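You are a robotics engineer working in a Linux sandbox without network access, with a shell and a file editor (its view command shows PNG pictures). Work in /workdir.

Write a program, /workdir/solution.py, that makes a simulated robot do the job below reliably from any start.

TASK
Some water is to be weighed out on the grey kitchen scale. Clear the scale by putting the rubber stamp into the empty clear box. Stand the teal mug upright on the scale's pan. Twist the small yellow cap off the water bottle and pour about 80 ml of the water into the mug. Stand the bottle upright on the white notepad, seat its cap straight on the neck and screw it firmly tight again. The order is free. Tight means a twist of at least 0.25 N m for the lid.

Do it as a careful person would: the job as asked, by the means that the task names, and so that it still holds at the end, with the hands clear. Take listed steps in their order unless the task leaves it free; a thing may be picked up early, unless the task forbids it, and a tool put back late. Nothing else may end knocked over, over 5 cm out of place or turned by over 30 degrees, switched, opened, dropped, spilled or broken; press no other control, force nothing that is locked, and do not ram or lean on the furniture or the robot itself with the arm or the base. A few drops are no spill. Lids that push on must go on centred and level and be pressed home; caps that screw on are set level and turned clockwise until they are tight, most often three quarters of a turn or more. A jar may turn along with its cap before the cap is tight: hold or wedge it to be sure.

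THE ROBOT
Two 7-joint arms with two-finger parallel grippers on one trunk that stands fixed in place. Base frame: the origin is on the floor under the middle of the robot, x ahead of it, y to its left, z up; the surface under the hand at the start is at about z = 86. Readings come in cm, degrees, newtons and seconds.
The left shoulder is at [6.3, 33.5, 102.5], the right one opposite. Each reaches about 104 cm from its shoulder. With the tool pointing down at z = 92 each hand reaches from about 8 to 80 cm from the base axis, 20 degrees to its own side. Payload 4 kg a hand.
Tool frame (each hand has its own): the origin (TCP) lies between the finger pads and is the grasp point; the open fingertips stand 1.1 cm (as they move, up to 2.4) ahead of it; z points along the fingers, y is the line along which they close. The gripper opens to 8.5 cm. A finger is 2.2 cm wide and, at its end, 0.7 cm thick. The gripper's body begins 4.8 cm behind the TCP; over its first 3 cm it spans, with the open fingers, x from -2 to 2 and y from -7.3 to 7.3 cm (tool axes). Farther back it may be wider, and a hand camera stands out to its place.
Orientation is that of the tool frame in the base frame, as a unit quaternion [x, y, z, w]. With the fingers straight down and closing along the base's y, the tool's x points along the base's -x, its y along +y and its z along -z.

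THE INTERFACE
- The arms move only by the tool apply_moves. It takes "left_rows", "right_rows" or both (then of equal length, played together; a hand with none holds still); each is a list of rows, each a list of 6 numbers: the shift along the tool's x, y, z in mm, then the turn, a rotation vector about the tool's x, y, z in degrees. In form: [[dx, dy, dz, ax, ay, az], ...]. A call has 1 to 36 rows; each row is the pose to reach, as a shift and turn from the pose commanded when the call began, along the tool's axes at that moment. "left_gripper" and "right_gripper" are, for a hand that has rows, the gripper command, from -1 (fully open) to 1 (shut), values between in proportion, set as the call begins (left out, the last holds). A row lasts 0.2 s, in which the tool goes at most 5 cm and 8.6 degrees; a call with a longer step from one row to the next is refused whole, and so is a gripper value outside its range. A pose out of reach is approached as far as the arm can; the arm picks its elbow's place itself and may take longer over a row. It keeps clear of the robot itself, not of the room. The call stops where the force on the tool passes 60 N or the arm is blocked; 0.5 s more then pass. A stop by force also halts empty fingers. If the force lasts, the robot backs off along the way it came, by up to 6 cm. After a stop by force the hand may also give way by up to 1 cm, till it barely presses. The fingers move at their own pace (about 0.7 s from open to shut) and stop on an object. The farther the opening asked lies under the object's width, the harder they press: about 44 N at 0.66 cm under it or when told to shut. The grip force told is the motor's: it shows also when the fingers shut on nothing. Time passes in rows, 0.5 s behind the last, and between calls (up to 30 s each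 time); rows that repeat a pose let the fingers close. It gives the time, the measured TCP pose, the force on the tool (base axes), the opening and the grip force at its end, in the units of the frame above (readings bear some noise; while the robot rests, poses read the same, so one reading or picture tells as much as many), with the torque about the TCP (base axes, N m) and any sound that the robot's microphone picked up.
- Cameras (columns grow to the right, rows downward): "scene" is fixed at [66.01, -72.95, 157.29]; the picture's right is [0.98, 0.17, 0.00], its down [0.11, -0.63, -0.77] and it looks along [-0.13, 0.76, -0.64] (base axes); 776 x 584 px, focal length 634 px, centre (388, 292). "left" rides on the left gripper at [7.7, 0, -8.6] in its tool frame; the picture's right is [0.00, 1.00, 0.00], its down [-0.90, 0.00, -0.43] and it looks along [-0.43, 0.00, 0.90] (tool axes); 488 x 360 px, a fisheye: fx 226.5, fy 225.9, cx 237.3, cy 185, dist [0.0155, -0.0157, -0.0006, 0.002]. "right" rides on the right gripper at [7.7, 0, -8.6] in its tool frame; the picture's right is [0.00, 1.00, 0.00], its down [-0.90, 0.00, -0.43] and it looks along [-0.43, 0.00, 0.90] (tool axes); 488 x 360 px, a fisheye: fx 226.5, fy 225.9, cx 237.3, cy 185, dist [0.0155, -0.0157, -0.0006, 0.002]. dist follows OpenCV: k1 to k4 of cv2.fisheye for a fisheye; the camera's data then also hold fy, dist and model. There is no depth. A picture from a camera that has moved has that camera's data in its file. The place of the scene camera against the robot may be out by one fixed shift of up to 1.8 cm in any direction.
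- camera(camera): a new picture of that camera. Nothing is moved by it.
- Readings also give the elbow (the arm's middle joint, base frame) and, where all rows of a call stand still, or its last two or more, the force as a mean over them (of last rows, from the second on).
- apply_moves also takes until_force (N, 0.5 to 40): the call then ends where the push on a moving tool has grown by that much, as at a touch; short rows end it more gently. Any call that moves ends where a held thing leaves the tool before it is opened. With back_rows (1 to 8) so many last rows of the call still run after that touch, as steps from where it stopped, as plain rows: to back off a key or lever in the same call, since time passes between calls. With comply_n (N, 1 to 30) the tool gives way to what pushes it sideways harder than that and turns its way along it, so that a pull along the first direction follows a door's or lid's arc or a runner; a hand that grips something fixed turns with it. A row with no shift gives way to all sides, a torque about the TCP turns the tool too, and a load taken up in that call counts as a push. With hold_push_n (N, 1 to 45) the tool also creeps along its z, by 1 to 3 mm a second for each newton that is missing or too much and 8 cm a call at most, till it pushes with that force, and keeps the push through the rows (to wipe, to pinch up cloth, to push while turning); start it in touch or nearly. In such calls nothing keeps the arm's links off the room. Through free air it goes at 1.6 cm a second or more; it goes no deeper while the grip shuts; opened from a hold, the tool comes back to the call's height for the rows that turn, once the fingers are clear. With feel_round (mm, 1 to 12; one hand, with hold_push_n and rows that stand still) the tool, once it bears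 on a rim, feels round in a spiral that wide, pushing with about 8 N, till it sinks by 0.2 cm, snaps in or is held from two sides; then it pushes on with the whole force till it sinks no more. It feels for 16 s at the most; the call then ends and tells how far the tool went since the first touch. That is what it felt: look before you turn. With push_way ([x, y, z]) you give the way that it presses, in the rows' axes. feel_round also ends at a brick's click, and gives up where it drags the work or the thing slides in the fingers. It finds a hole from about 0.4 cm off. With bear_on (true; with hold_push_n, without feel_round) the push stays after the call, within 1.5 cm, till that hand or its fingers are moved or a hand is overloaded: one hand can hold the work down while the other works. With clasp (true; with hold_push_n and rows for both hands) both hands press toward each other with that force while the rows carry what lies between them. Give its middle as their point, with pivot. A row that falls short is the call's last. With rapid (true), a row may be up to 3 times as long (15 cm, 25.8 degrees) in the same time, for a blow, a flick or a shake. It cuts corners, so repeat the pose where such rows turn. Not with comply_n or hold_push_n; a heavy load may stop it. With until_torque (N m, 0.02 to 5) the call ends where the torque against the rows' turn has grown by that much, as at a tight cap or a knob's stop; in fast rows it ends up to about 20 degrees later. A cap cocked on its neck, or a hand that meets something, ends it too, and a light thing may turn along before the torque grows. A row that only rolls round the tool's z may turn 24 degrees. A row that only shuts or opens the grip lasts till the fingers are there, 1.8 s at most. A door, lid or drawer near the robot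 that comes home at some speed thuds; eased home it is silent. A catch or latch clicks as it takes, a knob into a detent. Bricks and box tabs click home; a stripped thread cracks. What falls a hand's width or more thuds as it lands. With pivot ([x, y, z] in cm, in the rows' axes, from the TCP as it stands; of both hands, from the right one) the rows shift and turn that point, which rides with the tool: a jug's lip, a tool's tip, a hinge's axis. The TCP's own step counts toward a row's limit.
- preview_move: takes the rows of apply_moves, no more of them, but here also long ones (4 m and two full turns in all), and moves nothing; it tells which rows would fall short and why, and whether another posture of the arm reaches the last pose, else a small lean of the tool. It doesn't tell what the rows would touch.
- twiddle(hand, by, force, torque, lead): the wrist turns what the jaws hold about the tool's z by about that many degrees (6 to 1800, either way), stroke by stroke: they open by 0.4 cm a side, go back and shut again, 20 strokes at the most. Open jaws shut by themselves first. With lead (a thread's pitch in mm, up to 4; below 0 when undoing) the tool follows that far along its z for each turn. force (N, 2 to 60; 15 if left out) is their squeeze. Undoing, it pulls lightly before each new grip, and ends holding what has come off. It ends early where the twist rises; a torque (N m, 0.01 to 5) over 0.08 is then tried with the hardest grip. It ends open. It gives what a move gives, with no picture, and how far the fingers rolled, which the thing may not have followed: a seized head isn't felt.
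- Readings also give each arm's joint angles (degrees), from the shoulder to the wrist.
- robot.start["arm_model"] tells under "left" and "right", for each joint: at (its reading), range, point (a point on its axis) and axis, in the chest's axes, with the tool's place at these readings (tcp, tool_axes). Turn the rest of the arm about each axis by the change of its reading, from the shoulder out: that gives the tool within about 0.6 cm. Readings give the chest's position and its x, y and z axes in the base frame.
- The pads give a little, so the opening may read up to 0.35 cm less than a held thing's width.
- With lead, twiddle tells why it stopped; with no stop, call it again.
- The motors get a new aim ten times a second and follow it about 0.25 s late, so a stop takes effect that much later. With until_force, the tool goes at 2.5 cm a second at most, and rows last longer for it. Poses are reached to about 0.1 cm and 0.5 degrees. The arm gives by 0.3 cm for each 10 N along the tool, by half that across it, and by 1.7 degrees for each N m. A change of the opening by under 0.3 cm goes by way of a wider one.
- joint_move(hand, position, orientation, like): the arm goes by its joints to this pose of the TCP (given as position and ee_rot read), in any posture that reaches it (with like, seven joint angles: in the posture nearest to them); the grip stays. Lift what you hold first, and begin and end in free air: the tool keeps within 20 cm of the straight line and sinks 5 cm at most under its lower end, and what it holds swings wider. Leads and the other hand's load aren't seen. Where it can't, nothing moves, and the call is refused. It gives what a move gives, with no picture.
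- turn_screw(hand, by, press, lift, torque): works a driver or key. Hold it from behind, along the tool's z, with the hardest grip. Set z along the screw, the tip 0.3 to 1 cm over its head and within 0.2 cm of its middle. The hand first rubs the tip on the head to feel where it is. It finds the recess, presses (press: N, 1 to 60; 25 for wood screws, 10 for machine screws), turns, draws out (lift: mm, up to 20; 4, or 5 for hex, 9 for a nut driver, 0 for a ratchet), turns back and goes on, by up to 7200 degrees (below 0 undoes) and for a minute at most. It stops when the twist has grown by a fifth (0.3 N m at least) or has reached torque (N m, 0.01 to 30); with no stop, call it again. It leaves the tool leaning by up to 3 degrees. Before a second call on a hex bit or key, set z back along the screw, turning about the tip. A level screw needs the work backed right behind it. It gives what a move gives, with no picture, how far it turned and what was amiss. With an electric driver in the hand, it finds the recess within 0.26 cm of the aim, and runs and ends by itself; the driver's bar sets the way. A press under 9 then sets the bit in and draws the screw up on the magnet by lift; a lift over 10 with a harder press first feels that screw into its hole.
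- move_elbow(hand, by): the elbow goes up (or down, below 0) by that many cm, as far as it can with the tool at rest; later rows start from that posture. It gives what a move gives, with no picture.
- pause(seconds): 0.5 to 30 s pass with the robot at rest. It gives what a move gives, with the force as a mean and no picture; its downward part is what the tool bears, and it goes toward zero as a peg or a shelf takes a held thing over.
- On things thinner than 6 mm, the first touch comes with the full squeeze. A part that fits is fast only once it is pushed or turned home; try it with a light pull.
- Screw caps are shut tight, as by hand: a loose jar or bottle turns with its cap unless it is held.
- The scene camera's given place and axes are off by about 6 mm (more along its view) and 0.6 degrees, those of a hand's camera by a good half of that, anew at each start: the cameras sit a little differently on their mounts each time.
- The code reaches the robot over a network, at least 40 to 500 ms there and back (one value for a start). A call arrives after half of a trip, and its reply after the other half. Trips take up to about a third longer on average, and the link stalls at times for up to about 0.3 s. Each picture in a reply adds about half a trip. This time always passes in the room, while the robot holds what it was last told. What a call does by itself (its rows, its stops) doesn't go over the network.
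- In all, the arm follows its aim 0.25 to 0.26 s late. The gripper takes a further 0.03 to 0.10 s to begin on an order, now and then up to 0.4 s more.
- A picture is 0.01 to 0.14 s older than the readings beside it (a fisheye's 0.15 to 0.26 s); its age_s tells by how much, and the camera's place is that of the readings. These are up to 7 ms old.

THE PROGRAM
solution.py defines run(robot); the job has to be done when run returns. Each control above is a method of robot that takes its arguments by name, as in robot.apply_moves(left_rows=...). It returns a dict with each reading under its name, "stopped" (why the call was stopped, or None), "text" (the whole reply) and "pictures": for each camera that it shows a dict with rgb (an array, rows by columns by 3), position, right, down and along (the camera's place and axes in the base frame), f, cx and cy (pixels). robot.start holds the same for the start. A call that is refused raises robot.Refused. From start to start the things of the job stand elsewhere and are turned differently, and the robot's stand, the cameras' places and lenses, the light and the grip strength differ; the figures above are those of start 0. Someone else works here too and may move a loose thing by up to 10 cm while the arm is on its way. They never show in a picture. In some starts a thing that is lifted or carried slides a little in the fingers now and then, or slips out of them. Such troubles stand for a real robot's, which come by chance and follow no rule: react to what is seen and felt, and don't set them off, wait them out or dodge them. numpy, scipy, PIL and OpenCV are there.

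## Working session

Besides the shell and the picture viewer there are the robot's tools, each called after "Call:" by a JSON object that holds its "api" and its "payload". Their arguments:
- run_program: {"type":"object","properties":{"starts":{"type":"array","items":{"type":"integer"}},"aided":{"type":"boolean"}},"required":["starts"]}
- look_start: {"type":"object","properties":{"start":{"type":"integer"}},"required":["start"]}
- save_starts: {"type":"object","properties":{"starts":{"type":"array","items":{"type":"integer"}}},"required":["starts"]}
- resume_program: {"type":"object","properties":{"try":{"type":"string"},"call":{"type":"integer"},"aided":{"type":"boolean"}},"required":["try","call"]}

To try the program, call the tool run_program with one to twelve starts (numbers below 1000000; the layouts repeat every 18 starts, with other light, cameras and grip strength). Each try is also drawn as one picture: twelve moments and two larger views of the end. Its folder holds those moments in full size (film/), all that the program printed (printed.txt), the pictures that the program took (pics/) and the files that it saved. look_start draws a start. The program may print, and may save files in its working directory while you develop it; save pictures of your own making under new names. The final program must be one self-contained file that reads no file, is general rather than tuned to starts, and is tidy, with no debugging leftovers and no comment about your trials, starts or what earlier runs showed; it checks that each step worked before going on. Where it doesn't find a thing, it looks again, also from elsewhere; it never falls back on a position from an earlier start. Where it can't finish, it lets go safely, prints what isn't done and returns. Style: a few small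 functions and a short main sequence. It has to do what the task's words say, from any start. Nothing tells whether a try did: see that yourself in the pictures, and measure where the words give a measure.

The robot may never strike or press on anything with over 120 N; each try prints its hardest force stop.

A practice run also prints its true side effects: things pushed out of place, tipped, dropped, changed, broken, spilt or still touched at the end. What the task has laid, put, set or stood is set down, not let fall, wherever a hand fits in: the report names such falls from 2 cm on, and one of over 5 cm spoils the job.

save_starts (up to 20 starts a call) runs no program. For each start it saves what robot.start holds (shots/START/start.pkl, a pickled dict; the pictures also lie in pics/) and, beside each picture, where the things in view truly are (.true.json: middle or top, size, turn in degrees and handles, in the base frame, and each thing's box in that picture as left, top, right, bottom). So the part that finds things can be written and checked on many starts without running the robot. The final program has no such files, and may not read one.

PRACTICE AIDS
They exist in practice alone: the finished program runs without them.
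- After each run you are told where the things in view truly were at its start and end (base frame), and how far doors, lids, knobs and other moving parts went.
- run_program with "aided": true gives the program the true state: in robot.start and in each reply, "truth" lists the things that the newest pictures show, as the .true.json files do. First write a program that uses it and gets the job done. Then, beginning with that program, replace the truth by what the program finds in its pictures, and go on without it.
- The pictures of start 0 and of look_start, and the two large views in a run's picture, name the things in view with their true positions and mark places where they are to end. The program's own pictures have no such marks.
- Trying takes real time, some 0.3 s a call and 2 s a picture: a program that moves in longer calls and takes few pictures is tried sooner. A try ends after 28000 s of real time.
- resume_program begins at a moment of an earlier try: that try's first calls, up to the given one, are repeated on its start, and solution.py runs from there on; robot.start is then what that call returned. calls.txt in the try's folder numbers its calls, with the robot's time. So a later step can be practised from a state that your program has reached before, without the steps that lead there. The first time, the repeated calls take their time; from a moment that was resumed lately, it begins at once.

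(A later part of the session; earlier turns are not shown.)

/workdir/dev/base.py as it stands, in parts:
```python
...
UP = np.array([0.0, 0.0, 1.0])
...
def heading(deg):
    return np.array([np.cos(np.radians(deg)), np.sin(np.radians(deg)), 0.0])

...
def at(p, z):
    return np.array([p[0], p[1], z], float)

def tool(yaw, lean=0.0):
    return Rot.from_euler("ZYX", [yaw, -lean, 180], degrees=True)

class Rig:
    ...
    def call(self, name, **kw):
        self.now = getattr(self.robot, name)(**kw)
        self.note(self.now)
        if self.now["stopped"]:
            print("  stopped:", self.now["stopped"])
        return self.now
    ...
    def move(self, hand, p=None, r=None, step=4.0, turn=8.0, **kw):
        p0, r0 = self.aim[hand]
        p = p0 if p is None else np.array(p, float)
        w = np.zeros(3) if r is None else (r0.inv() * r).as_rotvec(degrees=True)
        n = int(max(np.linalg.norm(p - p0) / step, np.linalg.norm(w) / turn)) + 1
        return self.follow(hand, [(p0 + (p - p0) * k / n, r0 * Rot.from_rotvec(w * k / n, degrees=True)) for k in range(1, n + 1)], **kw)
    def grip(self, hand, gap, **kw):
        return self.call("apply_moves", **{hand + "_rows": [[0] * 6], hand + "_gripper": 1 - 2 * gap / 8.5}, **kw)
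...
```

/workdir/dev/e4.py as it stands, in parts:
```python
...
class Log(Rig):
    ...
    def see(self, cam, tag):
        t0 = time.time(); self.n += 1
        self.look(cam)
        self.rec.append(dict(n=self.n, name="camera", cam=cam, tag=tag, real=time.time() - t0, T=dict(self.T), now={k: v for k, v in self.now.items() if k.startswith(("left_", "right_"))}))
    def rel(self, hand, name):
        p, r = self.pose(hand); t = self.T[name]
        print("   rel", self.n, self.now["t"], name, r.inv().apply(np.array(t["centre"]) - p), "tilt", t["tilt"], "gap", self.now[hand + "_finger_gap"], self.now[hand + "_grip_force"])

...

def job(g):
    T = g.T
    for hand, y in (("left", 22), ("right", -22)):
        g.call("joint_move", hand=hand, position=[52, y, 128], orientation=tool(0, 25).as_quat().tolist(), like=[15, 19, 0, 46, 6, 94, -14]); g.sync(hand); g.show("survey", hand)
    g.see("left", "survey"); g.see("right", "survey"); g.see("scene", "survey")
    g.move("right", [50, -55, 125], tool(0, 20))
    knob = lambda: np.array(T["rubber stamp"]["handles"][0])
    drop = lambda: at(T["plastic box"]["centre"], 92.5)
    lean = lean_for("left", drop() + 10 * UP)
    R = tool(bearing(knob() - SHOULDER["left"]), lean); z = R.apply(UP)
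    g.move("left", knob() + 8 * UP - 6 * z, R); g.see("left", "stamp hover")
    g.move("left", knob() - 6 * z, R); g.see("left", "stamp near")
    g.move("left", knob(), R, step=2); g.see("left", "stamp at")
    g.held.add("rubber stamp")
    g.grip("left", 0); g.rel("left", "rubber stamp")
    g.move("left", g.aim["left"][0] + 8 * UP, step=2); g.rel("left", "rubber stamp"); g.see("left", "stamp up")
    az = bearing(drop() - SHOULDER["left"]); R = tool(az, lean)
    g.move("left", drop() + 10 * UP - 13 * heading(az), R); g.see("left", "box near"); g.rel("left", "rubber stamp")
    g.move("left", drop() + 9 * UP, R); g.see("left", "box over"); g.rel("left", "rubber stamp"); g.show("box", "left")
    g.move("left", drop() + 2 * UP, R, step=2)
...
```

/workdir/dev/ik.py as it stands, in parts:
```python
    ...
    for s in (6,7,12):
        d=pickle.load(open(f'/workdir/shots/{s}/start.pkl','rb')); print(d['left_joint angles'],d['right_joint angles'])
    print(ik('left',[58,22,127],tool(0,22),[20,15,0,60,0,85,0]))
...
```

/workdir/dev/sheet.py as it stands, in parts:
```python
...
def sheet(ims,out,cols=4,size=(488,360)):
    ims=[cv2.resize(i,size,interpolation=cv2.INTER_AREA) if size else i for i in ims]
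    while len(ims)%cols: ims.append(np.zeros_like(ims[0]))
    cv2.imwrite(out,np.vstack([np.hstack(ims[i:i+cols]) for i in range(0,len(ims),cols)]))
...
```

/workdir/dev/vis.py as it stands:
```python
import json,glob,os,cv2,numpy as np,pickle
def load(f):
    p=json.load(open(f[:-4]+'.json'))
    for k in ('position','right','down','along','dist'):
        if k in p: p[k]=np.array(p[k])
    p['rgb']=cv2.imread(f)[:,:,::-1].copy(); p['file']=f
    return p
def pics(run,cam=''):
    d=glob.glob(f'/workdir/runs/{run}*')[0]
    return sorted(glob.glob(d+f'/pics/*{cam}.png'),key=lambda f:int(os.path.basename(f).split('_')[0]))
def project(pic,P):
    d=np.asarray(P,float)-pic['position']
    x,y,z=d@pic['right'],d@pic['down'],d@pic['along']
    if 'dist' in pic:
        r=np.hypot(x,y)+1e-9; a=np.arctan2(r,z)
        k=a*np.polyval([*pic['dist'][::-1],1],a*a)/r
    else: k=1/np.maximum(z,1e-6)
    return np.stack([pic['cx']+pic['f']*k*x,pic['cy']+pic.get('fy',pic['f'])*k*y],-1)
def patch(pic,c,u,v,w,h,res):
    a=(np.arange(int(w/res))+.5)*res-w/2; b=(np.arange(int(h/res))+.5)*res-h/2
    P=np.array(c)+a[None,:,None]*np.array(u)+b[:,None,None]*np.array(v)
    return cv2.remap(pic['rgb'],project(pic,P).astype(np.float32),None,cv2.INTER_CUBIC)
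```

```bash
cd /workdir; grep -v "resync\|stopped in row" runs/005_start27/printed.txt | sed 's/force=.*finger/finger/' | cut -c1-170 | sed -n 14,26p; echo; for s in 18 19 21 22 24 27 28 29; do echo == $s; grep "rel .*\(stamp\|mug\)" runs/005_start$s/printed.txt | sed 's/.*\[/[/; s/tilt/t/; s/gap/g/' | tr -s ' ' | tr '\n' ';'; echo; done; python3 - <<'EOF'
import sys; sys.path.insert(0,'/workdir/dev')
from vis import *; from sheet import sheet
from scipy.spatial.transform import Rotation as Rot
np.set_printoptions(precision=2,suppress=True)
L=json.load(open('/workdir/runs/005_start24/log.json'))
for r in L:
    if 66<=r['n']<=97 and r['name']!='camera':
        t=[t for t in r['truth'] if t['name']=='lid']
        if t: print(r['n'],r['t'],round(r['real'],1),r['left_position'],Rot.from_quat(r['left_ee_rot']).inv().apply(np.array(t[0]['centre'])-r['left_position']),t[0]['tilt'],r['left_finger_gap'],r['left_force'])
sheet([cv2.imread(f) for f in pics('005_start24','t')[-12:]],'/workdir/pics/s.png',4)
EOF
```

```text
r above t 69.7 position=[66.54, -28.71, 117.98] finger_gap=8.51 grip_force=0.0 joint angles=[-52.8, 48.7, -53.8, 76.4, -49.5, 64.0, 104.0]
r pre t 71.7 position=[66.47, -28.63, 97.65] finger_gap=8.51 grip_force=0.0 joint angles=[-52.5, 68.0, -50.8, 85.2, -46.8, 54.0, 126.3]
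   rel 52 76.7 water bottle [-1.31  0.02  0.25] tilt 0 gap 5.81 45.0
   rel 53 78.5 water bottle [-4.57  0.06  1.42] tilt 2 gap 5.42 44.3
spot t 82.3 position=[39.7, 5.99, 101.82] finger_gap=2.83 grip_force=46.0 joint angles=[-27.6, 64.9, -67.7, 114.3, -56.8, 30.0, 138.5]
   rel 54 82.3 water bottle [-6.97  0.69 -2.75] tilt 47 gap 2.83 46.0
   rel 55 83.6 water bottle [-6.99  0.71 -2.74] tilt 47 gap 2.76 45.6
  SOUND {'heard': 'thud'}
   rel 59 87.6 water bottle [-12.66  -5.31   1.44] tilt 90 gap 0.01 37.5
a t 91.7 position=[40.05, 6.03, 113.04] finger_gap=5.62 grip_force=0.1 joint angles=[23.6, 18.2, -22.4, 70.5, 7.2, 92.7, 85.4]
b t 95.2 position=[40.03, 5.98, 113.02] finger_gap=5.62 grip_force=0.0 joint angles=[79.0, 23.9, 66.0, 72.9, -21.7, 96.2, -66.8]
  stopped: the grip shut on nothing
   > fingers rolled: -21.0 | strokes: 1 | stopped: the grip shut on nothing

== 18
[-1.51 0.05 1.56] t 0 g 3.01 40.4;[-1.55 0.03 1.63] t 0 g 3.01 39.5;[-1.41 -0.02 1.51] t 0 g 3.01 39.1;[-1.51 0.02 1.6 ] t 0 g 3.01 40.1;[-1.53 -0.04 1.55] t 0 g 3.01 40.1;[ 1.64 -4.38 4.23] t 0 g 0.54 38.7;[ 1.66 -4.33 4.36] t 1 g 0.54 38.3;[ 1.61 -4.27 4.33] t 2 g 0.54 38.6;[ 1.6 -4.35 4.26] t 1 g 0.54 38.0;
== 19
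[-1.36 -0.03 1.82] t 0 g 3.07 47.8;[-1.35 -0.01 1.8 ] t 0 g 3.07 47.4;[-1.41 -0.01 1.82] t 0 g 3.07 48.2;[-1.35 -0.02 1.85] t 0 g 3.07 47.9;[-1.32 0.02 1.85] t 0 g 3.07 48.0;[ 0.32 -5.34 4.21] t 0 g 0.56 47.0;[ 0.37 -5.33 4.3 ] t 1 g 0.56 46.8;[ 0.4 -5.29 4.28] t 1 g 0.56 46.8;[ 0.3 -5.26 4.23] t 1 g 0.56 46.5;
== 21
[-2. -0.01 1.26] t 0 g 3.02 48.7;[-2.05 -0.04 1.16] t 2 g 3.02 48.3;[-2.02 0.02 1.15] t 2 g 3.02 48.6;[-1.99 -0.04 1.12] t 2 g 3.02 48.1;[-2.01 -0.01 1.18] t 2 g 3.02 48.7;[-1.38 4.91 3.87] t 1 g 0.62 48.7;[-1.31 4.83 3.95] t 1 g 0.62 47.6;[-1.35 4.9 3.9 ] t 1 g 0.62 48.0;[-1.34 4.87 3.92] t 1 g 0.62 47.7;
== 22
[-1.56 -0.02 1.45] t 0 g 3.04 42.9;[-1.52 0.04 1.41] t 0 g 3.04 43.0;[-1.6 -0. 1.44] t 0 g 3.04 42.7;[-1.65 -0.04 1.47] t 0 g 3.04 42.3;[-1.53 -0.03 1.47] t 0 g 3.04 42.8;[-1.41 4.64 3.84] t 0 g 0.63 42.8;[-1.43 4.62 4. ] t 2 g 0.63 42.6;[-1.41 4.59 3.88] t 2 g 0.63 43.2;[-1.36 4.67 3.92] t 1 g 0.63 43.0;
== 24
[-1.74 -0.02 1.09] t 0 g 3.0 45.8;[-1.67 -0.02 1.12] t 0 g 3.0 46.2;[-1.71 0.02 1.13] t 0 g 3.0 45.6;[-1.64 0.05 1.01] t 3 g 3.0 46.0;[-1.8 0.01 1. ] t 3 g 3.0 45.5;[0.36 4.87 4.09] t 0 g 0.71 46.0;[0.33 4.8 4.15] t 1 g 0.71 46.0;[0.3 4.89 4.17] t 1 g 0.71 45.7;[0.3 4.87 4.09] t 0 g 0.71 45.8;
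== 27
[-1.88 0. 1.33] t 0 g 3.0 45.3;[-1.82 0.02 1.34] t 0 g 3.0 45.1;[-1.9 0.03 1.4 ] t 0 g 3.0 45.7;[-1.95 -0.04 1.38] t 0 g 3.0 45.5;[-1.86 -0.05 1.34] t 0 g 3.0 45.5;[-0.62 5.27 3.91] t 0 g 0.6 45.0;[-0.75 5.31 3.93] t 1 g 0.6 45.0;[-0.57 5.33 4.05] t 2 g 0.6 45.2;[-0.53 5.25 4.11] t 1 g 0.6 44.8;
== 28
[-1.66 0.01 1.37] t 0 g 3.0 44.3;[-1.64 0.01 1.31] t 0 g 3.0 44.5;[-1.59 -0.08 1.26] t 0 g 3.0 44.6;[-1.7 0.01 1.41] t 0 g 3.0 44.7;[-1.67 0.01 1.34] t 0 g 3.0 45.1;[1.69 3.96 3.86] t 0 g 0.63 44.7;[1.75 3.91 3.91] t 2 g 0.63 44.8;[1.67 4.01 3.9 ] t 2 g 0.63 44.8;[1.74 3.98 3.95] t 1 g 0.63 45.1;
== 29
[-1.66 0.04 1.57] t 0 g 3.0 39.4;[-1.63 -0.05 1.55] t 0 g 3.0 39.5;[-1.7 0.07 1.51] t 0 g 3.0 39.5;[-1.62 -0.07 1.47] t 0 g 3.0 39.7;[-1.6 0.01 1.62] t 0 g 3.0 38.8;[-1.39 4.68 4.1 ] t 0 g 0.65 39.5;[-1.37 4.6 4.21] t 2 g 0.65 39.5;[-1.38 4.66 4.17] t 2 g 0.65 40.2;[-1.38 4.62 4.18] t 1 g 0.65 39.8;
67 128.9 57.2 [44.85, 6.06, 109.29] [0.06 0.02 1.49] 0 3.18 [0.0, -0.1, -0.2]
69 130.9 4.0 [44.8, 5.95, 113.31] [0.01 0.04 1.51] 0 3.18 [0.3, 0.0, 0.9]
72 134.5 8.3 [44.87, 6.12, 113.31] [0.03 0.03 1.51] 0 3.18 [-0.6, 0.3, -0.1]
73 137.0 6.7 [52.43, 26.98, 112.08] [-0.    0.    1.47] 20 3.18 [-0.9, -0.2, 0.0]
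74 138.5 3.7 [52.31, 24.99, 99.85] [-0.04 -0.03  1.47] 40 3.18 [0.4, -0.3, 0.6]
76 140.1 3.5 [59.55, 23.06, 95.77] [ 0.07 -0.03  1.44] 45 3.18 [-0.6, 1.2, -0.8]
78 142.4 4.8 [47.44, 21.03, 97.81] [ 0.06 -0.03  1.52] 35 3.18 [0.3, -0.5, 0.7]
80 144.3 4.7 [47.49, 21.02, 97.81] [0.03 0.   1.5 ] 35 3.18 [-0.1, -0.2, 0.1]
81 145.6 3.4 [47.49, 21.02, 97.81] [0.03 0.   1.5 ] 35 3.18 [0.2, 0.5, -0.8]
82 150.7 15.8 [47.49, 21.02, 97.81] [0.03 0.   1.5 ] 35 3.18 [-0.8, -0.1, -0.4]
85 155.5 31.0 [47.53, 21.04, 97.8] [0.03 0.04 1.49] 35 3.18 [0.5, 0.6, -0.4]
86 156.7 4.4 [47.52, 21.05, 97.81] [0.03 0.04 1.5 ] 35 3.18 [-0.5, -0.1, -0.2]
87 160.6 9.1 [47.52, 21.04, 97.8] [0.03 0.04 1.49] 35 3.18 [-1.2, 0.1, 0.3]
89 162.8 5.3 [47.43, 23.01, 113.88] [-0.01  0.03  1.18] 0 3.18 [0.1, 0.4, -1.2]
90 164.5 3.7 [44.88, 6.13, 113.28] [ 0.03  0.01 -1.02] 0 3.0 [0.1, 0.7, -0.5]
92 166.7 4.4 [45.15, 6.14, 107.42] [ 0.06 -0.01 -1.08] 0 3.0 [-1.2, -0.8, 0.3]
95 176.9 23.0 [44.8, 6.15, 106.27] [ 0.11 -0.03 -1.03] 0 3.0 [0.0, -1.0, 0.7]
97 193.2 34.5 [44.81, 6.09, 106.17] [ 0.    0.01 -1.03] 1 4.49 [-0.4, 0.3, -0.4]
```

View /workdir/pics/s.png

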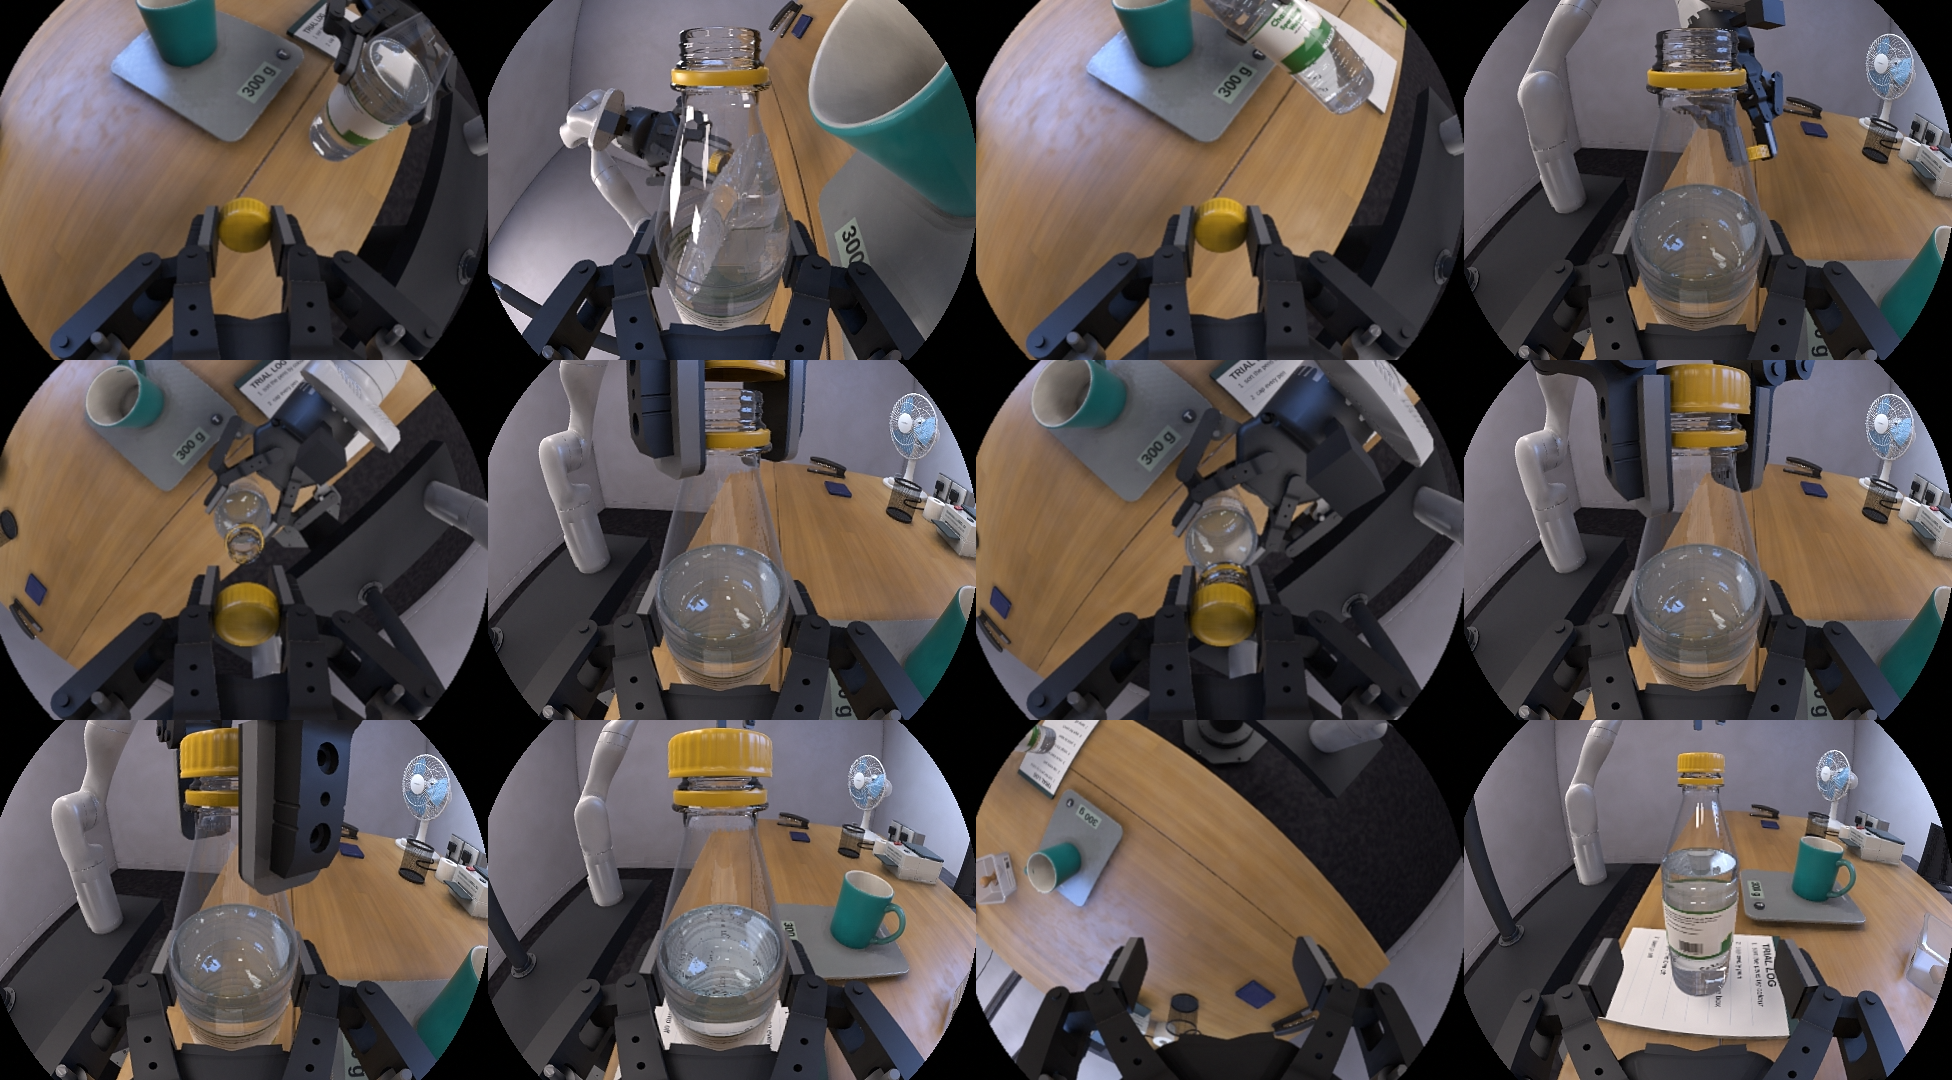

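```bash
cd /workdir; python3 - <<'EOF'
s=open('dev/e4.py').read()
head=s[:s.index('def job(g)')]
open('dev/log.py','w').write(head)
open('dev/e5.py','w').write('''
def job(g):
    g.see("right", "x")
    p, R = g.aim["right"]
    g.move("right", at(p, 96.0))
    g.held |= {"water bottle", "lid"}
    g.grip("right", 0); g.rel("right", "water bottle"); g.see("right", "x")
    for i in range(9):
        g.move("right", g.aim["right"][0] + 0.5 * UP); g.rel("right", "water bottle")
    for i in range(6):
        g.move("right", g.aim["right"][0] + [-3, 0, 0]); g.rel("right", "water bottle")
''')
EOF
cat dev/base.py dev/log.py dev/e5.py > solution.py; sed -n 49,54p runs/005_start27/calls.txt
```

```text
49 73.4 s camera
50 74.9 s apply_moves
51 75.0 s camera
52 76.7 s apply_moves
53 78.5 s apply_moves
54 82.3 s apply_moves
```

Call:
{"api": "resume_program", "payload": {"try": "005_start27", "call": 50, "aided": true}}

```text
start 27: the program ran to its end; ended at 91 s after 19 calls; force stops 0; side effects: water is still touched; picture: runs/006_start27/film.png
truly, at the start (base frame, cm): rubber stamp middle [55.9, 3.8, 91.7], turned -29.0 degrees; plastic box middle [87.1, -7.6, 89.3], turned -173.0 degrees; mug middle [54.9, 33.2, 90.7], turned -108.0 degrees; kitchen scale pan top [60.8, 6.0, 87.8], turned -90.0 degrees; water bottle middle [72.0, -15.8, 96.6], turned 83.0 degrees; notepad middle [42.3, -17.5, 86.4], turned 36.0 degrees; kitchen scale tare button middle [50.4, 0.5, 87.9], slid to -0.0 (shut 0.0, open 0.2); lid middle [72.0, -15.8, 107.0], turned 83.0 degrees; kitchen scale middle [59.0, 6.0, 86.9], turned -90.0 degrees
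truly, at the end (base frame, cm): rubber stamp middle [87.3, -7.4, 90.3], turned -24.0 degrees; plastic box middle [87.1, -7.6, 89.3], turned -173.0 degrees; mug middle [60.3, 4.4, 92.5], turned -103.0 degrees; kitchen scale pan top [60.8, 6.0, 87.8], turned -90.0 degrees; water bottle middle [54.1, -15.6, 100.7], turned 82.0 degrees; notepad middle [42.3, -17.5, 86.4], turned 36.0 degrees; lid middle [54.1, -15.6, 111.0], turned 82.0 degrees; kitchen scale tare button middle [50.4, 0.5, 87.9], slid to -0.0 (shut 0.0, open 0.2); kitchen scale middle [59.0, 6.0, 86.9], turned -90.0 degrees
truly, parts that move: kitchen scale tare button slides from 0 (shut) to 2 (open) mm: -0 at the start, -0 to -0 on the way, -0 at the end; print key slides from 0 (shut) to 2 (open) mm: -0 at the start, -0 to -0 on the way, -0 at the end; label printer switch turns from -10 (shut) to 10 (open) degrees: -10 at the start, -10 to -10 on the way, -10 at the end
   rel 3 77.6 water bottle [ 0.62  0.04 -0.14] tilt 0 gap 5.78 44.9
   rel 5 78.6 water bottle [ 0.17 -0.01  0.  ] tilt 0 gap 5.99 0.3
   rel 6 79.9 water bottle [0.03 0.01 0.12] tilt 0 gap 5.79 44.9
   rel 7 81.0 water bottle [ 0.05 -0.    0.1 ] tilt 0 gap 5.79 45.0
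   rel 8 81.8 water bottle [ 0.13 -0.02  0.07] tilt 0 gap 5.79 44.4
   rel 9 82.6 water bottle [ 0.1  -0.01  0.13] tilt 0 gap 5.79 44.5
   rel 10 83.4 water bottle [0.07 0.03 0.1 ] tilt 0 gap 5.79 44.8
   rel 11 84.2 water bottle [0.14 0.01 0.09] tilt 0 gap 5.79 44.6
   rel 12 85.0 water bottle [ 0.08 -0.03  0.14] tilt 0 gap 5.79 44.6
   rel 13 85.9 water bottle [0.09 0.02 0.06] tilt 0 gap 5.79 44.4
   rel 14 86.8 water bottle [ 0.09 -0.05  0.12] tilt 0 gap 5.79 45.0
   rel 15 87.8 water bottle [ 0.1  -0.05  0.15] tilt 0 gap 5.79 44.6
   rel 16 88.7 water bottle [0.14 0.   0.13] tilt 0 gap 5.79 44.0
   rel 17 89.7 water bottle [ 0.08 -0.02  0.11] tilt 0 gap 5.79 44.1
   rel 18 90.5 water bottle [ 0.09 -0.01  0.12] tilt 0 gap 5.79 44.1
   rel 19 91.3 water bottle [0.11 0.07 0.1 ] tilt 0 gap 5.79 44.7
```

```bash
cd /workdir; cat > dev/e6.py <<'EOF'

def job(g):
    g.see("left", "x")
    g.held |= {"water bottle", "lid"}
    p0, R0 = g.aim["left"]
    p1, R1 = np.array([47.4, 23, 114]), tool(-45)
    w = (R0.inv() * R1).as_rotvec()
    for k in range(1, 7):
        g.move("left", p0 + (p1 - p0) * k / 6, R0 * Rot.from_rotvec(w * k / 6), step=1); g.rel("left", "lid")
    for k in range(3):
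        g.call("pause", seconds=2); g.rel("left", "lid")
    for k in range(6):
        g.move("left", p1 + [0, 16 * (k % 2 == 0), 0], step=1 if k < 2 else 4); g.rel("left", "lid")
    for k in range(3):
        g.move("left", p0, R0); g.rel("left", "lid")
        g.move("left", p1, R1); g.rel("left", "lid")
EOF
cat dev/base.py dev/log.py dev/e6.py > solution.py
```

```text
(no output)
```

Call:
{"api": "resume_program", "payload": {"try": "005_start24", "call": 87, "aided": true}}

```text
start 24: the program ran to its end; ended at 203 s after 22 calls; force stops 0; side effects: water is still touched; water/cap is still touched; picture: runs/007_start24/film.png
truly, at the start (base frame, cm): rubber stamp middle [66.4, 9.1, 91.7], turned -4.0 degrees; plastic box middle [86.5, -15.8, 89.3], turned -138.0 degrees; mug middle [78.4, 26.7, 90.7], turned -55.0 degrees; kitchen scale pan top [65.8, 6.0, 87.8], turned -90.0 degrees; water bottle middle [49.6, -35.5, 96.6], turned -131.0 degrees; notepad middle [47.2, -12.7, 86.4], turned -90.0 degrees; lid middle [49.6, -35.5, 107.0], turned -131.0 degrees; kitchen scale tare button middle [55.4, 0.5, 87.9], slid to -0.0 (shut 0.0, open 0.2)
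truly, at the end (base frame, cm): rubber stamp middle [86.4, -15.6, 90.3], turned -13.0 degrees; plastic box middle [86.5, -15.8, 89.3], turned -138.0 degrees; mug middle [67.1, 4.8, 92.5], turned -53.0 degrees; kitchen scale pan top [65.8, 6.0, 87.8], turned -90.0 degrees; water bottle middle [44.8, 6.0, 96.7], turned -121.0 degrees; notepad middle [47.2, -12.7, 86.4], turned -90.0 degrees; lid middle [47.4, 23.1, 112.8], turned -37.0 degrees; kitchen scale tare button middle [55.4, 0.5, 87.9], slid to -0.0 (shut 0.0, open 0.2); kitchen scale middle [64.0, 6.0, 86.9], turned -90.0 degrees
truly, parts that move: kitchen scale tare button slides from 0 (shut) to 2 (open) mm: -0 at the start, -0 to -0 on the way, -0 at the end; label printer lid turns from 0 (shut) to 105 (open) degrees: -0 at the start, -0 to -0 on the way, -0 at the end
   rel 2 162.2 lid [0.02 0.01 1.42] tilt 29 gap 3.17 46.2
   rel 3 163.5 lid [ 0.02 -0.05  1.41] tilt 24 gap 3.17 45.8
   rel 4 164.8 lid [0.07 0.   1.27] tilt 18 gap 3.17 45.5
   rel 5 166.1 lid [0.09 0.01 1.28] tilt 12 gap 3.17 45.5
   rel 6 167.4 lid [0.01 0.04 1.31] tilt 6 gap 3.17 45.6
   rel 7 168.7 lid [-0.    0.02  1.12] tilt 0 gap 3.13 45.5
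   rel 8 171.4 lid [0.03 0.04 1.05] tilt 0 gap 3.13 45.9
   rel 9 174.1 lid [0.03 0.04 1.05] tilt 0 gap 3.13 46.1
   rel 10 176.8 lid [0.03 0.04 1.05] tilt 0 gap 3.13 45.8
   rel 11 180.8 lid [ 0.04 -0.03  1.09] tilt 0 gap 3.13 46.0
   rel 12 184.9 lid [-0.03  0.03  1.1 ] tilt 0 gap 3.13 46.3
   rel 13 186.6 lid [0.01 0.03 1.03] tilt 0 gap 3.13 45.8
   rel 14 188.3 lid [-0.03  0.03  1.09] tilt 0 gap 3.13 45.5
   rel 15 190.0 lid [-0.   -0.02  1.11] tilt 0 gap 3.13 45.7
   rel 16 191.8 lid [-0.01  0.01  1.1 ] tilt 0 gap 3.13 45.6
   rel 17 193.6 lid [0.05 0.04 1.05] tilt 35 gap 3.13 45.3
   rel 18 195.4 lid [ 0.   -0.01  1.1 ] tilt 0 gap 3.13 45.9
   rel 19 197.2 lid [ 0.03 -0.05  1.07] tilt 35 gap 3.13 46.3
   rel 20 199.0 lid [0.02 0.06 1.1 ] tilt 0 gap 3.13 45.6
   rel 21 200.8 lid [-0.01  0.01  1.1 ] tilt 35 gap 3.13 45.7
   rel 22 202.6 lid [-0.06  0.02  1.07] tilt 0 gap 3.13 45.3
```

```bash
cd /workdir; cat > dev/data.py <<'EOF'
from vis import *
def run_items(d):
    L=[r for r in json.load(open(d+'/log.json')) if r['name']=='camera']
    fs=[f for f in sorted(glob.glob(d+'/pics/*.png'),key=lambda f:int(os.path.basename(f).split('_')[0])) if not os.path.basename(f).startswith('000')]
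    assert len(L)==len(fs),(d,len(L),len(fs))
    for r,f in zip(L,fs): r['file']=f
    return L
def items(tags,runs='005*',cam=None):
    out=[]
    for d in sorted(glob.glob('/workdir/runs/'+runs)):
        for r in run_items(d):
            if d.endswith('005_start27') and r['n']>52: continue
            if r['tag'] in tags and (cam is None or r['cam'] in cam):
                out.append((load(r['file']),r['T'],r))
    return out
def starts(cam='scene',ss=None):
    out=[]
    for s in ss or sorted(int(x) for x in os.listdir('/workdir/shots')):
        T={}
        for c in ['left','right','scene']:
            for t in json.load(open(f'/workdir/shots/{s}/pics/000_{c}.true.json'))['things']: T[t['name']]=t
        p=pickle.load(open(f'/workdir/shots/{s}/start.pkl','rb'))['pictures'][cam]; p['file']=f'shot{s}'
        out.append((p,T,{'tag':'start','cam':cam}))
    return out
def short(p): return p['file'].replace('/workdir/runs/','').replace('/pics/',':').replace('.png','').replace('start','s')
EOF
cd dev; python3 - <<'EOF'
from data import *
from base import *
def hsv(p,P):
    uv=project(p,P).reshape(-1,2).round().astype(int); h,w=p['rgb'].shape[:2]
    uv=uv[(uv[:,0]>=0)&(uv[:,0]<w)&(uv[:,1]>=0)&(uv[:,1]<h)]
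    if not len(uv): return None
    c=np.median(p['rgb'][uv[:,1],uv[:,0]],0).astype(np.float32)/255
    return cv2.cvtColor(c[None,None],cv2.COLOR_RGB2HSV)[0,0]
rng=np.random.default_rng(0); J=rng.uniform(-1,1,(60,3))
def st(name,tags,f,cam=None):
    v=[hsv(p,f(T)) for p,T,r in items(tags,cam=cam)]; v=np.array([a for a in v if a is not None and a[2]>.2])
    print(name,len(v),'H',np.percentile(v[:,0],[0,10,50,90,100]).round(),'S',np.percentile(v[:,1],[0,10,50,90,100]),'V',np.percentile(v[:,2],[0,10,50,90,100]))
pan=lambda T:np.array(T['kitchen scale pan']['top'])
st('cap side',['bottle pre','bottle near','bottle at','bottle held','pad over'],lambda T:T['lid']['centre']+.4*J,['right'])
st('cap top',['cap a','cap b','bottle above','cap up','display'],lambda T:T['lid']['centre']+.4*J)
st('stamp',['stamp hover','stamp near','stamp at','box done'],lambda T:T['rubber stamp']['handles'][0]+.6*J)
st('wood',['survey','stamp hover'],lambda T:pan(T)+[14,8,-1.8]+J*[2,2,0])
st('scale',['survey','stamp hover'],lambda T:pan(T)+J*[7,7,0])
st('pad',['survey'],lambda T:T['notepad']['centre']+J*[5,5,0])
st('box',['survey','stamp hover'],lambda T:T['plastic box']['centre']+J*[3,3,0])
st('mug',['display','bottle above','end'],lambda T:T['mug']['centre']-1.9*heading(T['mug']['yaw'])+J*1.5-2*UP)
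for p,T,r in items(['survey','bottle pre'],cam=['right','scene']):
    H=cv2.cvtColor(p['rgb'].astype(np.float32)/255,cv2.COLOR_RGB2HSV); m=(H[...,0]>48)&(H[...,0]<75)&(H[...,1]>.55)&(H[...,2]>.4)
    print(np.median(H[m],0),end='')
EOF
```

```text
cap side 38 H [38. 40. 41. 43. 44.] S [0.65 0.68 0.77 0.81 0.82] V [0.54 0.58 0.65 0.8  0.88]
cap top 50 H [23. 35. 43. 44. 47.] S [0.15 0.31 0.79 0.84 0.85] V [0.4  0.44 0.59 0.84 0.95]
stamp 32 H [21. 24. 27. 28. 30.] S [0.39 0.39 0.44 0.48 0.48] V [0.38 0.44 0.53 0.63 0.7 ]
wood 31 H [  2.  19.  30.  75. 334.] S [0.02 0.1  0.33 0.45 0.48] V [0.46 0.54 0.63 0.7  0.76]
scale 32 H [  0. 215. 236. 262. 335.] S [0.01 0.03 0.07 0.13 0.14] V [0.39 0.46 0.51 0.57 0.61]
pad 24 H [  0.   5. 238. 325. 354.] S [0.   0.02 0.03 0.08 0.09] V [0.72 0.81 0.91 1.   1.  ]
box 32 H [  0. 218. 279. 345. 353.] S [0.03 0.04 0.08 0.13 0.14] V [0.52 0.58 0.67 0.84 0.98]
mug 35 H [180. 180. 183. 186. 188.] S [0.67 0.69 0.73 0.78 0.8 ] V [0.2  0.22 0.29 0.34 0.38]
[55.66  0.67  0.85][54.55  0.71  0.65][56.71  0.68  0.83][54.78  0.67  0.76][54.68  0.68  0.86][54.64  0.7   0.62][53.01  0.68  0.9 ][51.13  0.72  0.78][53.    0.68  0.74][54.09  0.68  0.82][55.26  0.7   0.71][54.93  0.68  0.81][53.66  0.69  0.78][51.57  0.69  0.74][53.54  0.71  0.71][54.46  0.69  0.7 ][58.52  0.68  0.68][55.38  0.7   0.7 ][55.11  0.68  0.75][57.41  0.67  0.71][56.38  0.68  0.85][60.    0.66  0.64][57.82  0.67  0.63][59.43  0.67  0.6 ]
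```

Call:
{"api": "save_starts", "payload": {"starts": [36,37,38,39,40,41,42,43,44,45,46,47,48,49,50,51,52,53]}}

```text
shots/36: start.pkl, pics/000_scene.true.json, pics/000_right.true.json, pics/000_left.true.json
shots/37: start.pkl, pics/000_scene.true.json, pics/000_right.true.json, pics/000_left.true.json
shots/38: start.pkl, pics/000_scene.true.json, pics/000_right.true.json, pics/000_left.true.json
shots/39: start.pkl, pics/000_scene.true.json, pics/000_right.true.json, pics/000_left.true.json
shots/40: start.pkl, pics/000_scene.true.json, pics/000_right.true.json, pics/000_left.true.json
shots/41: start.pkl, pics/000_scene.true.json, pics/000_right.true.json, pics/000_left.true.json
shots/42: start.pkl, pics/000_scene.true.json, pics/000_right.true.json, pics/000_left.true.json
shots/43: start.pkl, pics/000_scene.true.json, pics/000_right.true.json, pics/000_left.true.json
shots/44: start.pkl, pics/000_scene.true.json, pics/000_right.true.json, pics/000_left.true.json
shots/45: start.pkl, pics/000_scene.true.json, pics/000_right.true.json, pics/000_left.true.json
shots/46: start.pkl, pics/000_scene.true.json, pics/000_right.true.json, pics/000_left.true.json
shots/47: start.pkl, pics/000_scene.true.json, pics/000_right.true.json, pics/000_left.true.json
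shots/48: start.pkl, pics/000_scene.true.json, pics/000_right.true.json, pics/000_left.true.json
shots/49: start.pkl, pics/000_scene.true.json, pics/000_right.true.json, pics/000_left.true.json
shots/50: start.pkl, pics/000_scene.true.json, pics/000_right.true.json, pics/000_left.true.json
shots/51: start.pkl, pics/000_scene.true.json, pics/000_right.true.json, pics/000_left.true.json
shots/52: start.pkl, pics/000_scene.true.json, pics/000_right.true.json, pics/000_left.true.json
shots/53: start.pkl, pics/000_scene.true.json, pics/000_right.true.json, pics/000_left.true.json
```

```bash
cd /workdir/dev; cat > see.py <<'EOF'
from base import *
from scipy.optimize import least_squares
TABLE = 86.0
PAN = TABLE + 1.8

def project(pic, points):
    d = np.asarray(points, float) - pic["position"]
    x, y, z = d @ pic["right"], d @ pic["down"], d @ pic["along"]
    if pic.get("model") == "fisheye":
        r = np.hypot(x, y) + 1e-9
        a = np.arctan2(r, z)
        k = a * np.polyval([*pic["dist"][::-1], 1], a * a) / r
    else:
        k = 1 / np.maximum(z, 1e-3)
    return np.stack([pic["cx"] + pic["f"] * k * x, pic["cy"] + pic.get("fy", pic["f"]) * k * y], -1)

def sample(pic, image, points):
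    return cv2.remap(image, project(pic, points).astype(np.float32), None, cv2.INTER_LINEAR)

def ramp(x, lo, hi):
    return np.clip((x - lo) / (hi - lo), 0, 1)

def cues(pic):
    rgb = cv2.GaussianBlur(pic["rgb"].astype(np.float32) / 255, (0, 0), 0.6)
    hue, sat, val = cv2.split(cv2.cvtColor(rgb, cv2.COLOR_RGB2HSV))
    r, g, b = cv2.split(np.log(rgb + 0.02))
    wood = (abs(hue - 29) < 14) & (abs(sat - 0.47) < 0.2) & (val > 0.25)
    warmth, light = (np.median((r - b)[wood]), np.median(g[wood])) if wood.any() else (0.6, -0.7)
    lit = ramp(g - light, -0.8, -0.5)
    blue = np.maximum(b, light - 0.7)
    return dict(
        pale=ramp((r - b) / warmth, 0.7, 0.3) * lit * ramp(sat, 0.5, 0.35),
        wood=ramp((r - b) / warmth, 0.2, 0.5) * ramp(val, 0.1, 0.2),
        white=ramp(np.minimum(r, b) - light, 0.3, 0.5),
        ridge=np.tanh((blue - cv2.GaussianBlur(blue, (0, 0), 4)) / 0.06),
        teal=ramp(abs(hue - 180), 28, 18) * ramp(sat, 0.25, 0.45) * ramp(val, 0.06, 0.12),
        yellow=ramp(abs(hue - 43), 9, 6.5) * ramp(sat, 0.56, 0.66) * ramp(val, 0.15, 0.25))

def oblong(length, width, corner):
    def distance(u, v):
        a, b = abs(u) - length / 2 + corner, abs(v) - width / 2 + corner
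        return np.hypot(np.maximum(a, 0), np.maximum(b, 0)) + np.minimum(np.maximum(a, b), 0) - corner
    return distance

def disc(radius):
    return lambda u, v: np.hypot(u, v) - radius

SCALE, PAD, BOX, STAMP = oblong(22, 17, 1.8), oblong(21, 14.8, 0), oblong(17.4, 13.2, 1.2), oblong(6.2, 3.2, 0.2)
# name: grid, turns, [(cue, height, outline, from, to, weight)]
LOOKS = {
    "scale": (0.35, 14, 4, [("pale", 1.8, SCALE, -2, 0, .4), ("wood", 1.8, SCALE, 0.3, 1.8, .3), ("white", 1.8, SCALE, -9, 0, -.5),
                          ("ridge", 1.8, SCALE, -.7, 0, .2), ("ridge", 1.8, SCALE, 0, .7, -.2)]),
    "notepad": (0.4, 14, 4, [("white", .8, PAD, -9, 0, .7), ("white", .8, PAD, 0.2, 1.7, -.7),
                           ("ridge", .8, PAD, -.7, 0, .2), ("ridge", .8, PAD, 0, .7, -.2)]),
    "box": (0.3, 13, 3, [("pale", 6.6, BOX, -9, 0, .3), ("ridge", 6.6, BOX, -.7, 0, .4), ("ridge", 6.6, BOX, 0.2, .9, -.25),
                       ("ridge", 6.6, BOX, -1.7, -1, -.2)]),
    "mug": (0.15, 5, 180, [("teal", 9.5, disc(3.9), -.1, .2, .5), ("teal", 9.5, disc(3.9), -4, -.4, -.5), ("wood", 9.5, disc(3.9), -1.5, -.3, -.5),
                         ("ridge", 9.5, disc(3.9), -.5, -.2, .5), ("ridge", 9.5, disc(3.9), .1, .4, -.3)]),
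    "stamp": (0.2, 5, 8, [("wood", 3.8, STAMP, -2, 0, .6), ("pale", 3.8, STAMP, .2, 1.2, .7), ("wood", 8.1, disc(1.5), -2, 0, .3)]),
    "cap": (0.2, 4, 180, [("yellow", 20.9, disc(1.5), -2, 0, 1), ("yellow", 20.9, disc(1.5), .8, 1.8, -1)]),
}

def match(pic, name, near=(66, 0), span=(42, 58)):
    cell, size, turn, layers = LOOKS[name]
    def grid(reach):
        return np.meshgrid(*[cell * np.arange(-int(r / cell), int(r / cell) + 1) for r in reach], indexing="ij")
    x, y = grid(np.add(span, (size, size)))
    u, v = grid((size, size))
    views = [sample(pic, pic[cue], np.dstack([x + near[0], y + near[1], 0 * x + TABLE + z])) for cue, z, *_ in layers]
    best = (-9, None, 0)
    for yaw in range(-90, 90, turn):
        c, s, _ = heading(yaw)
        score = 0
        for view, (_, _, outline, lo, hi, weight) in zip(views, layers):
            d = outline(c * u + s * v, c * v - s * u)
            band = (ramp(d - lo, -cell / 2, cell / 2) * ramp(hi - d, -cell / 2, cell / 2)).astype(np.float32)
            score = score + weight * cv2.matchTemplate(view, band / band.sum(), cv2.TM_CCORR)
        if score.max() > best[0]:
            offset = np.unravel_index(score.argmax(), score.shape) - np.array(score.shape) // 2
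            best = (score.max(), at(near, TABLE) + cell * at(offset, 0), yaw)
            match.map = score
    return best
EOF
cat > ev.py <<'EOF'
import sys,time
from data import *
from see import *
import see
def true(T,n):
    if n=='mug': return np.array(T['mug']['centre'])-1.9*heading(T['mug']['yaw'])
    if n=='scale': return np.array(T['kitchen scale pan']['top'])-[1.8,0,0]
    return np.array(T[{'notepad':'notepad','box':'plastic box','stamp':'rubber stamp','cap':'water bottle'}[n]]['centre'])
def ev(I,n,span=None,tol=1.5,around=None):
    good=[];bad=[];t0=time.time()
    for p,T,r in I:
        if 'pale' not in p: p=dict(p,**cues(p))
        t=true(T,n)
        s,c,yaw=match(p,n) if span is None else match(p,n,true(T,around or n)+[1,-1,0],span)
        e=np.linalg.norm((c-t)[:2])
        (good if e<tol else bad).append((s,e,short(p),c))
    g=np.array([a[:2] for a in good])
    print(n,len(good),'/',len(I),'score',np.sort(g[:,0])[:4],np.median(g[:,0]).round(2),'err',np.median(g[:,1]).round(2),g[:,1].max().round(2),'t',round((time.time()-t0)/len(I),2))
    for s,e,f,c in bad[:8]: print('     BAD',f,round(float(s),2),round(e,1),c[:2])
if __name__=='__main__':
    S=starts()+items(['survey'],cam=['scene']); L=items(['survey'],cam=['left']); R=items(['survey'],cam=['right'])
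    for n in sys.argv[1:]:
        for nm,I,tol in (('scene',S,4.5),('L',L,2),('R',R,2)):
            print(nm,end=' ')
            ev(I,n,10 if n=='stamp' else None,tol,'scale')
EOF
python3 ev.py scale notepad box mug stamp cap
```

```text
scene scale 43 / 44 score [0.62 0.85 0.85 0.86] 0.93 err 1.42 3.21 t 0.45
     BAD 005_s18:007_scene 0.56 48.4 [ 89.1  -26.95]
L scale 8 / 8 score [0.88 0.92 0.93 0.94] 0.94 err 0.43 0.81 t 0.43
R scale 8 / 8 score [0.83 0.87 0.91 0.93] 0.93 err 0.5 0.96 t 0.46
scene notepad 44 / 44 score [0.55 0.55 0.68 0.68] 0.78 err 1.53 4.23 t 0.34
L notepad 8 / 8 score [0.62 0.74 0.81 0.81] 0.82 err 0.72 1.49 t 0.34
R notepad 8 / 8 score [0.74 0.75 0.76 0.77] 0.77 err 0.78 1.39 t 0.34
scene box 44 / 44 score [0.66 0.75 0.77 0.8 ] 0.9 err 1.54 3.8 t 0.36
L box 8 / 8 score [0.76 0.77 0.77 0.78] 0.78 err 0.45 0.81 t 0.35
R box 5 / 8 score [0.75 0.81 0.86 0.86] 0.86 err 0.61 1.12 t 0.34
     BAD 005_s18:006_right 0.75 43.2 [ 47.4 -21. ]
     BAD 005_s21:006_right 0.73 33.3 [ 67.2 -18.3]
     BAD 005_s27:006_right 0.75 43.7 [ 44.7 -18. ]
scene mug 44 / 44 score [0.48 0.49 0.51 0.52] 0.6 err 1.32 3.03 t 0.14
L mug 8 / 8 score [0.44 0.48 0.49 0.53] 0.54 err 0.45 0.94 t 0.17
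R mug 8 / 8 score [0.42 0.46 0.5  0.5 ] 0.51 err 0.7 0.87 t 0.17
scene stamp 42 / 44 score [1.17 1.2  1.26 1.28] 1.48 err 1.48 3.51 t 0.04
     BAD shot53 1.26 8.7 [65.8  2. ]
     BAD 005_s18:007_scene 1.32 17.2 [50.4 19.6]
L stamp 8 / 8 score [1.37 1.46 1.46 1.48] 1.49 err 0.46 0.85 t 0.03
R stamp 8 / 8 score [1.32 1.42 1.46 1.47] 1.47 err 0.41 0.95 t 0.03
scene cap 42 / 44 score [0.3  0.4  0.44 0.49] 0.83 err 1.55 3.52 t 0.04
     BAD 005_s19:007_scene 0.08 16.5 [ 55.8 -31. ]
     BAD 005_s21:007_scene 0.53 24.2 [ 32.  -29.8]
L cap 8 / 8 score [0.42 0.55 0.64 0.8 ] 0.82 err 1.0 1.4 t 0.04
R cap 8 / 8 score [0.36 0.54 0.54 0.61] 0.65 err 0.57 0.86 t 0.03
```

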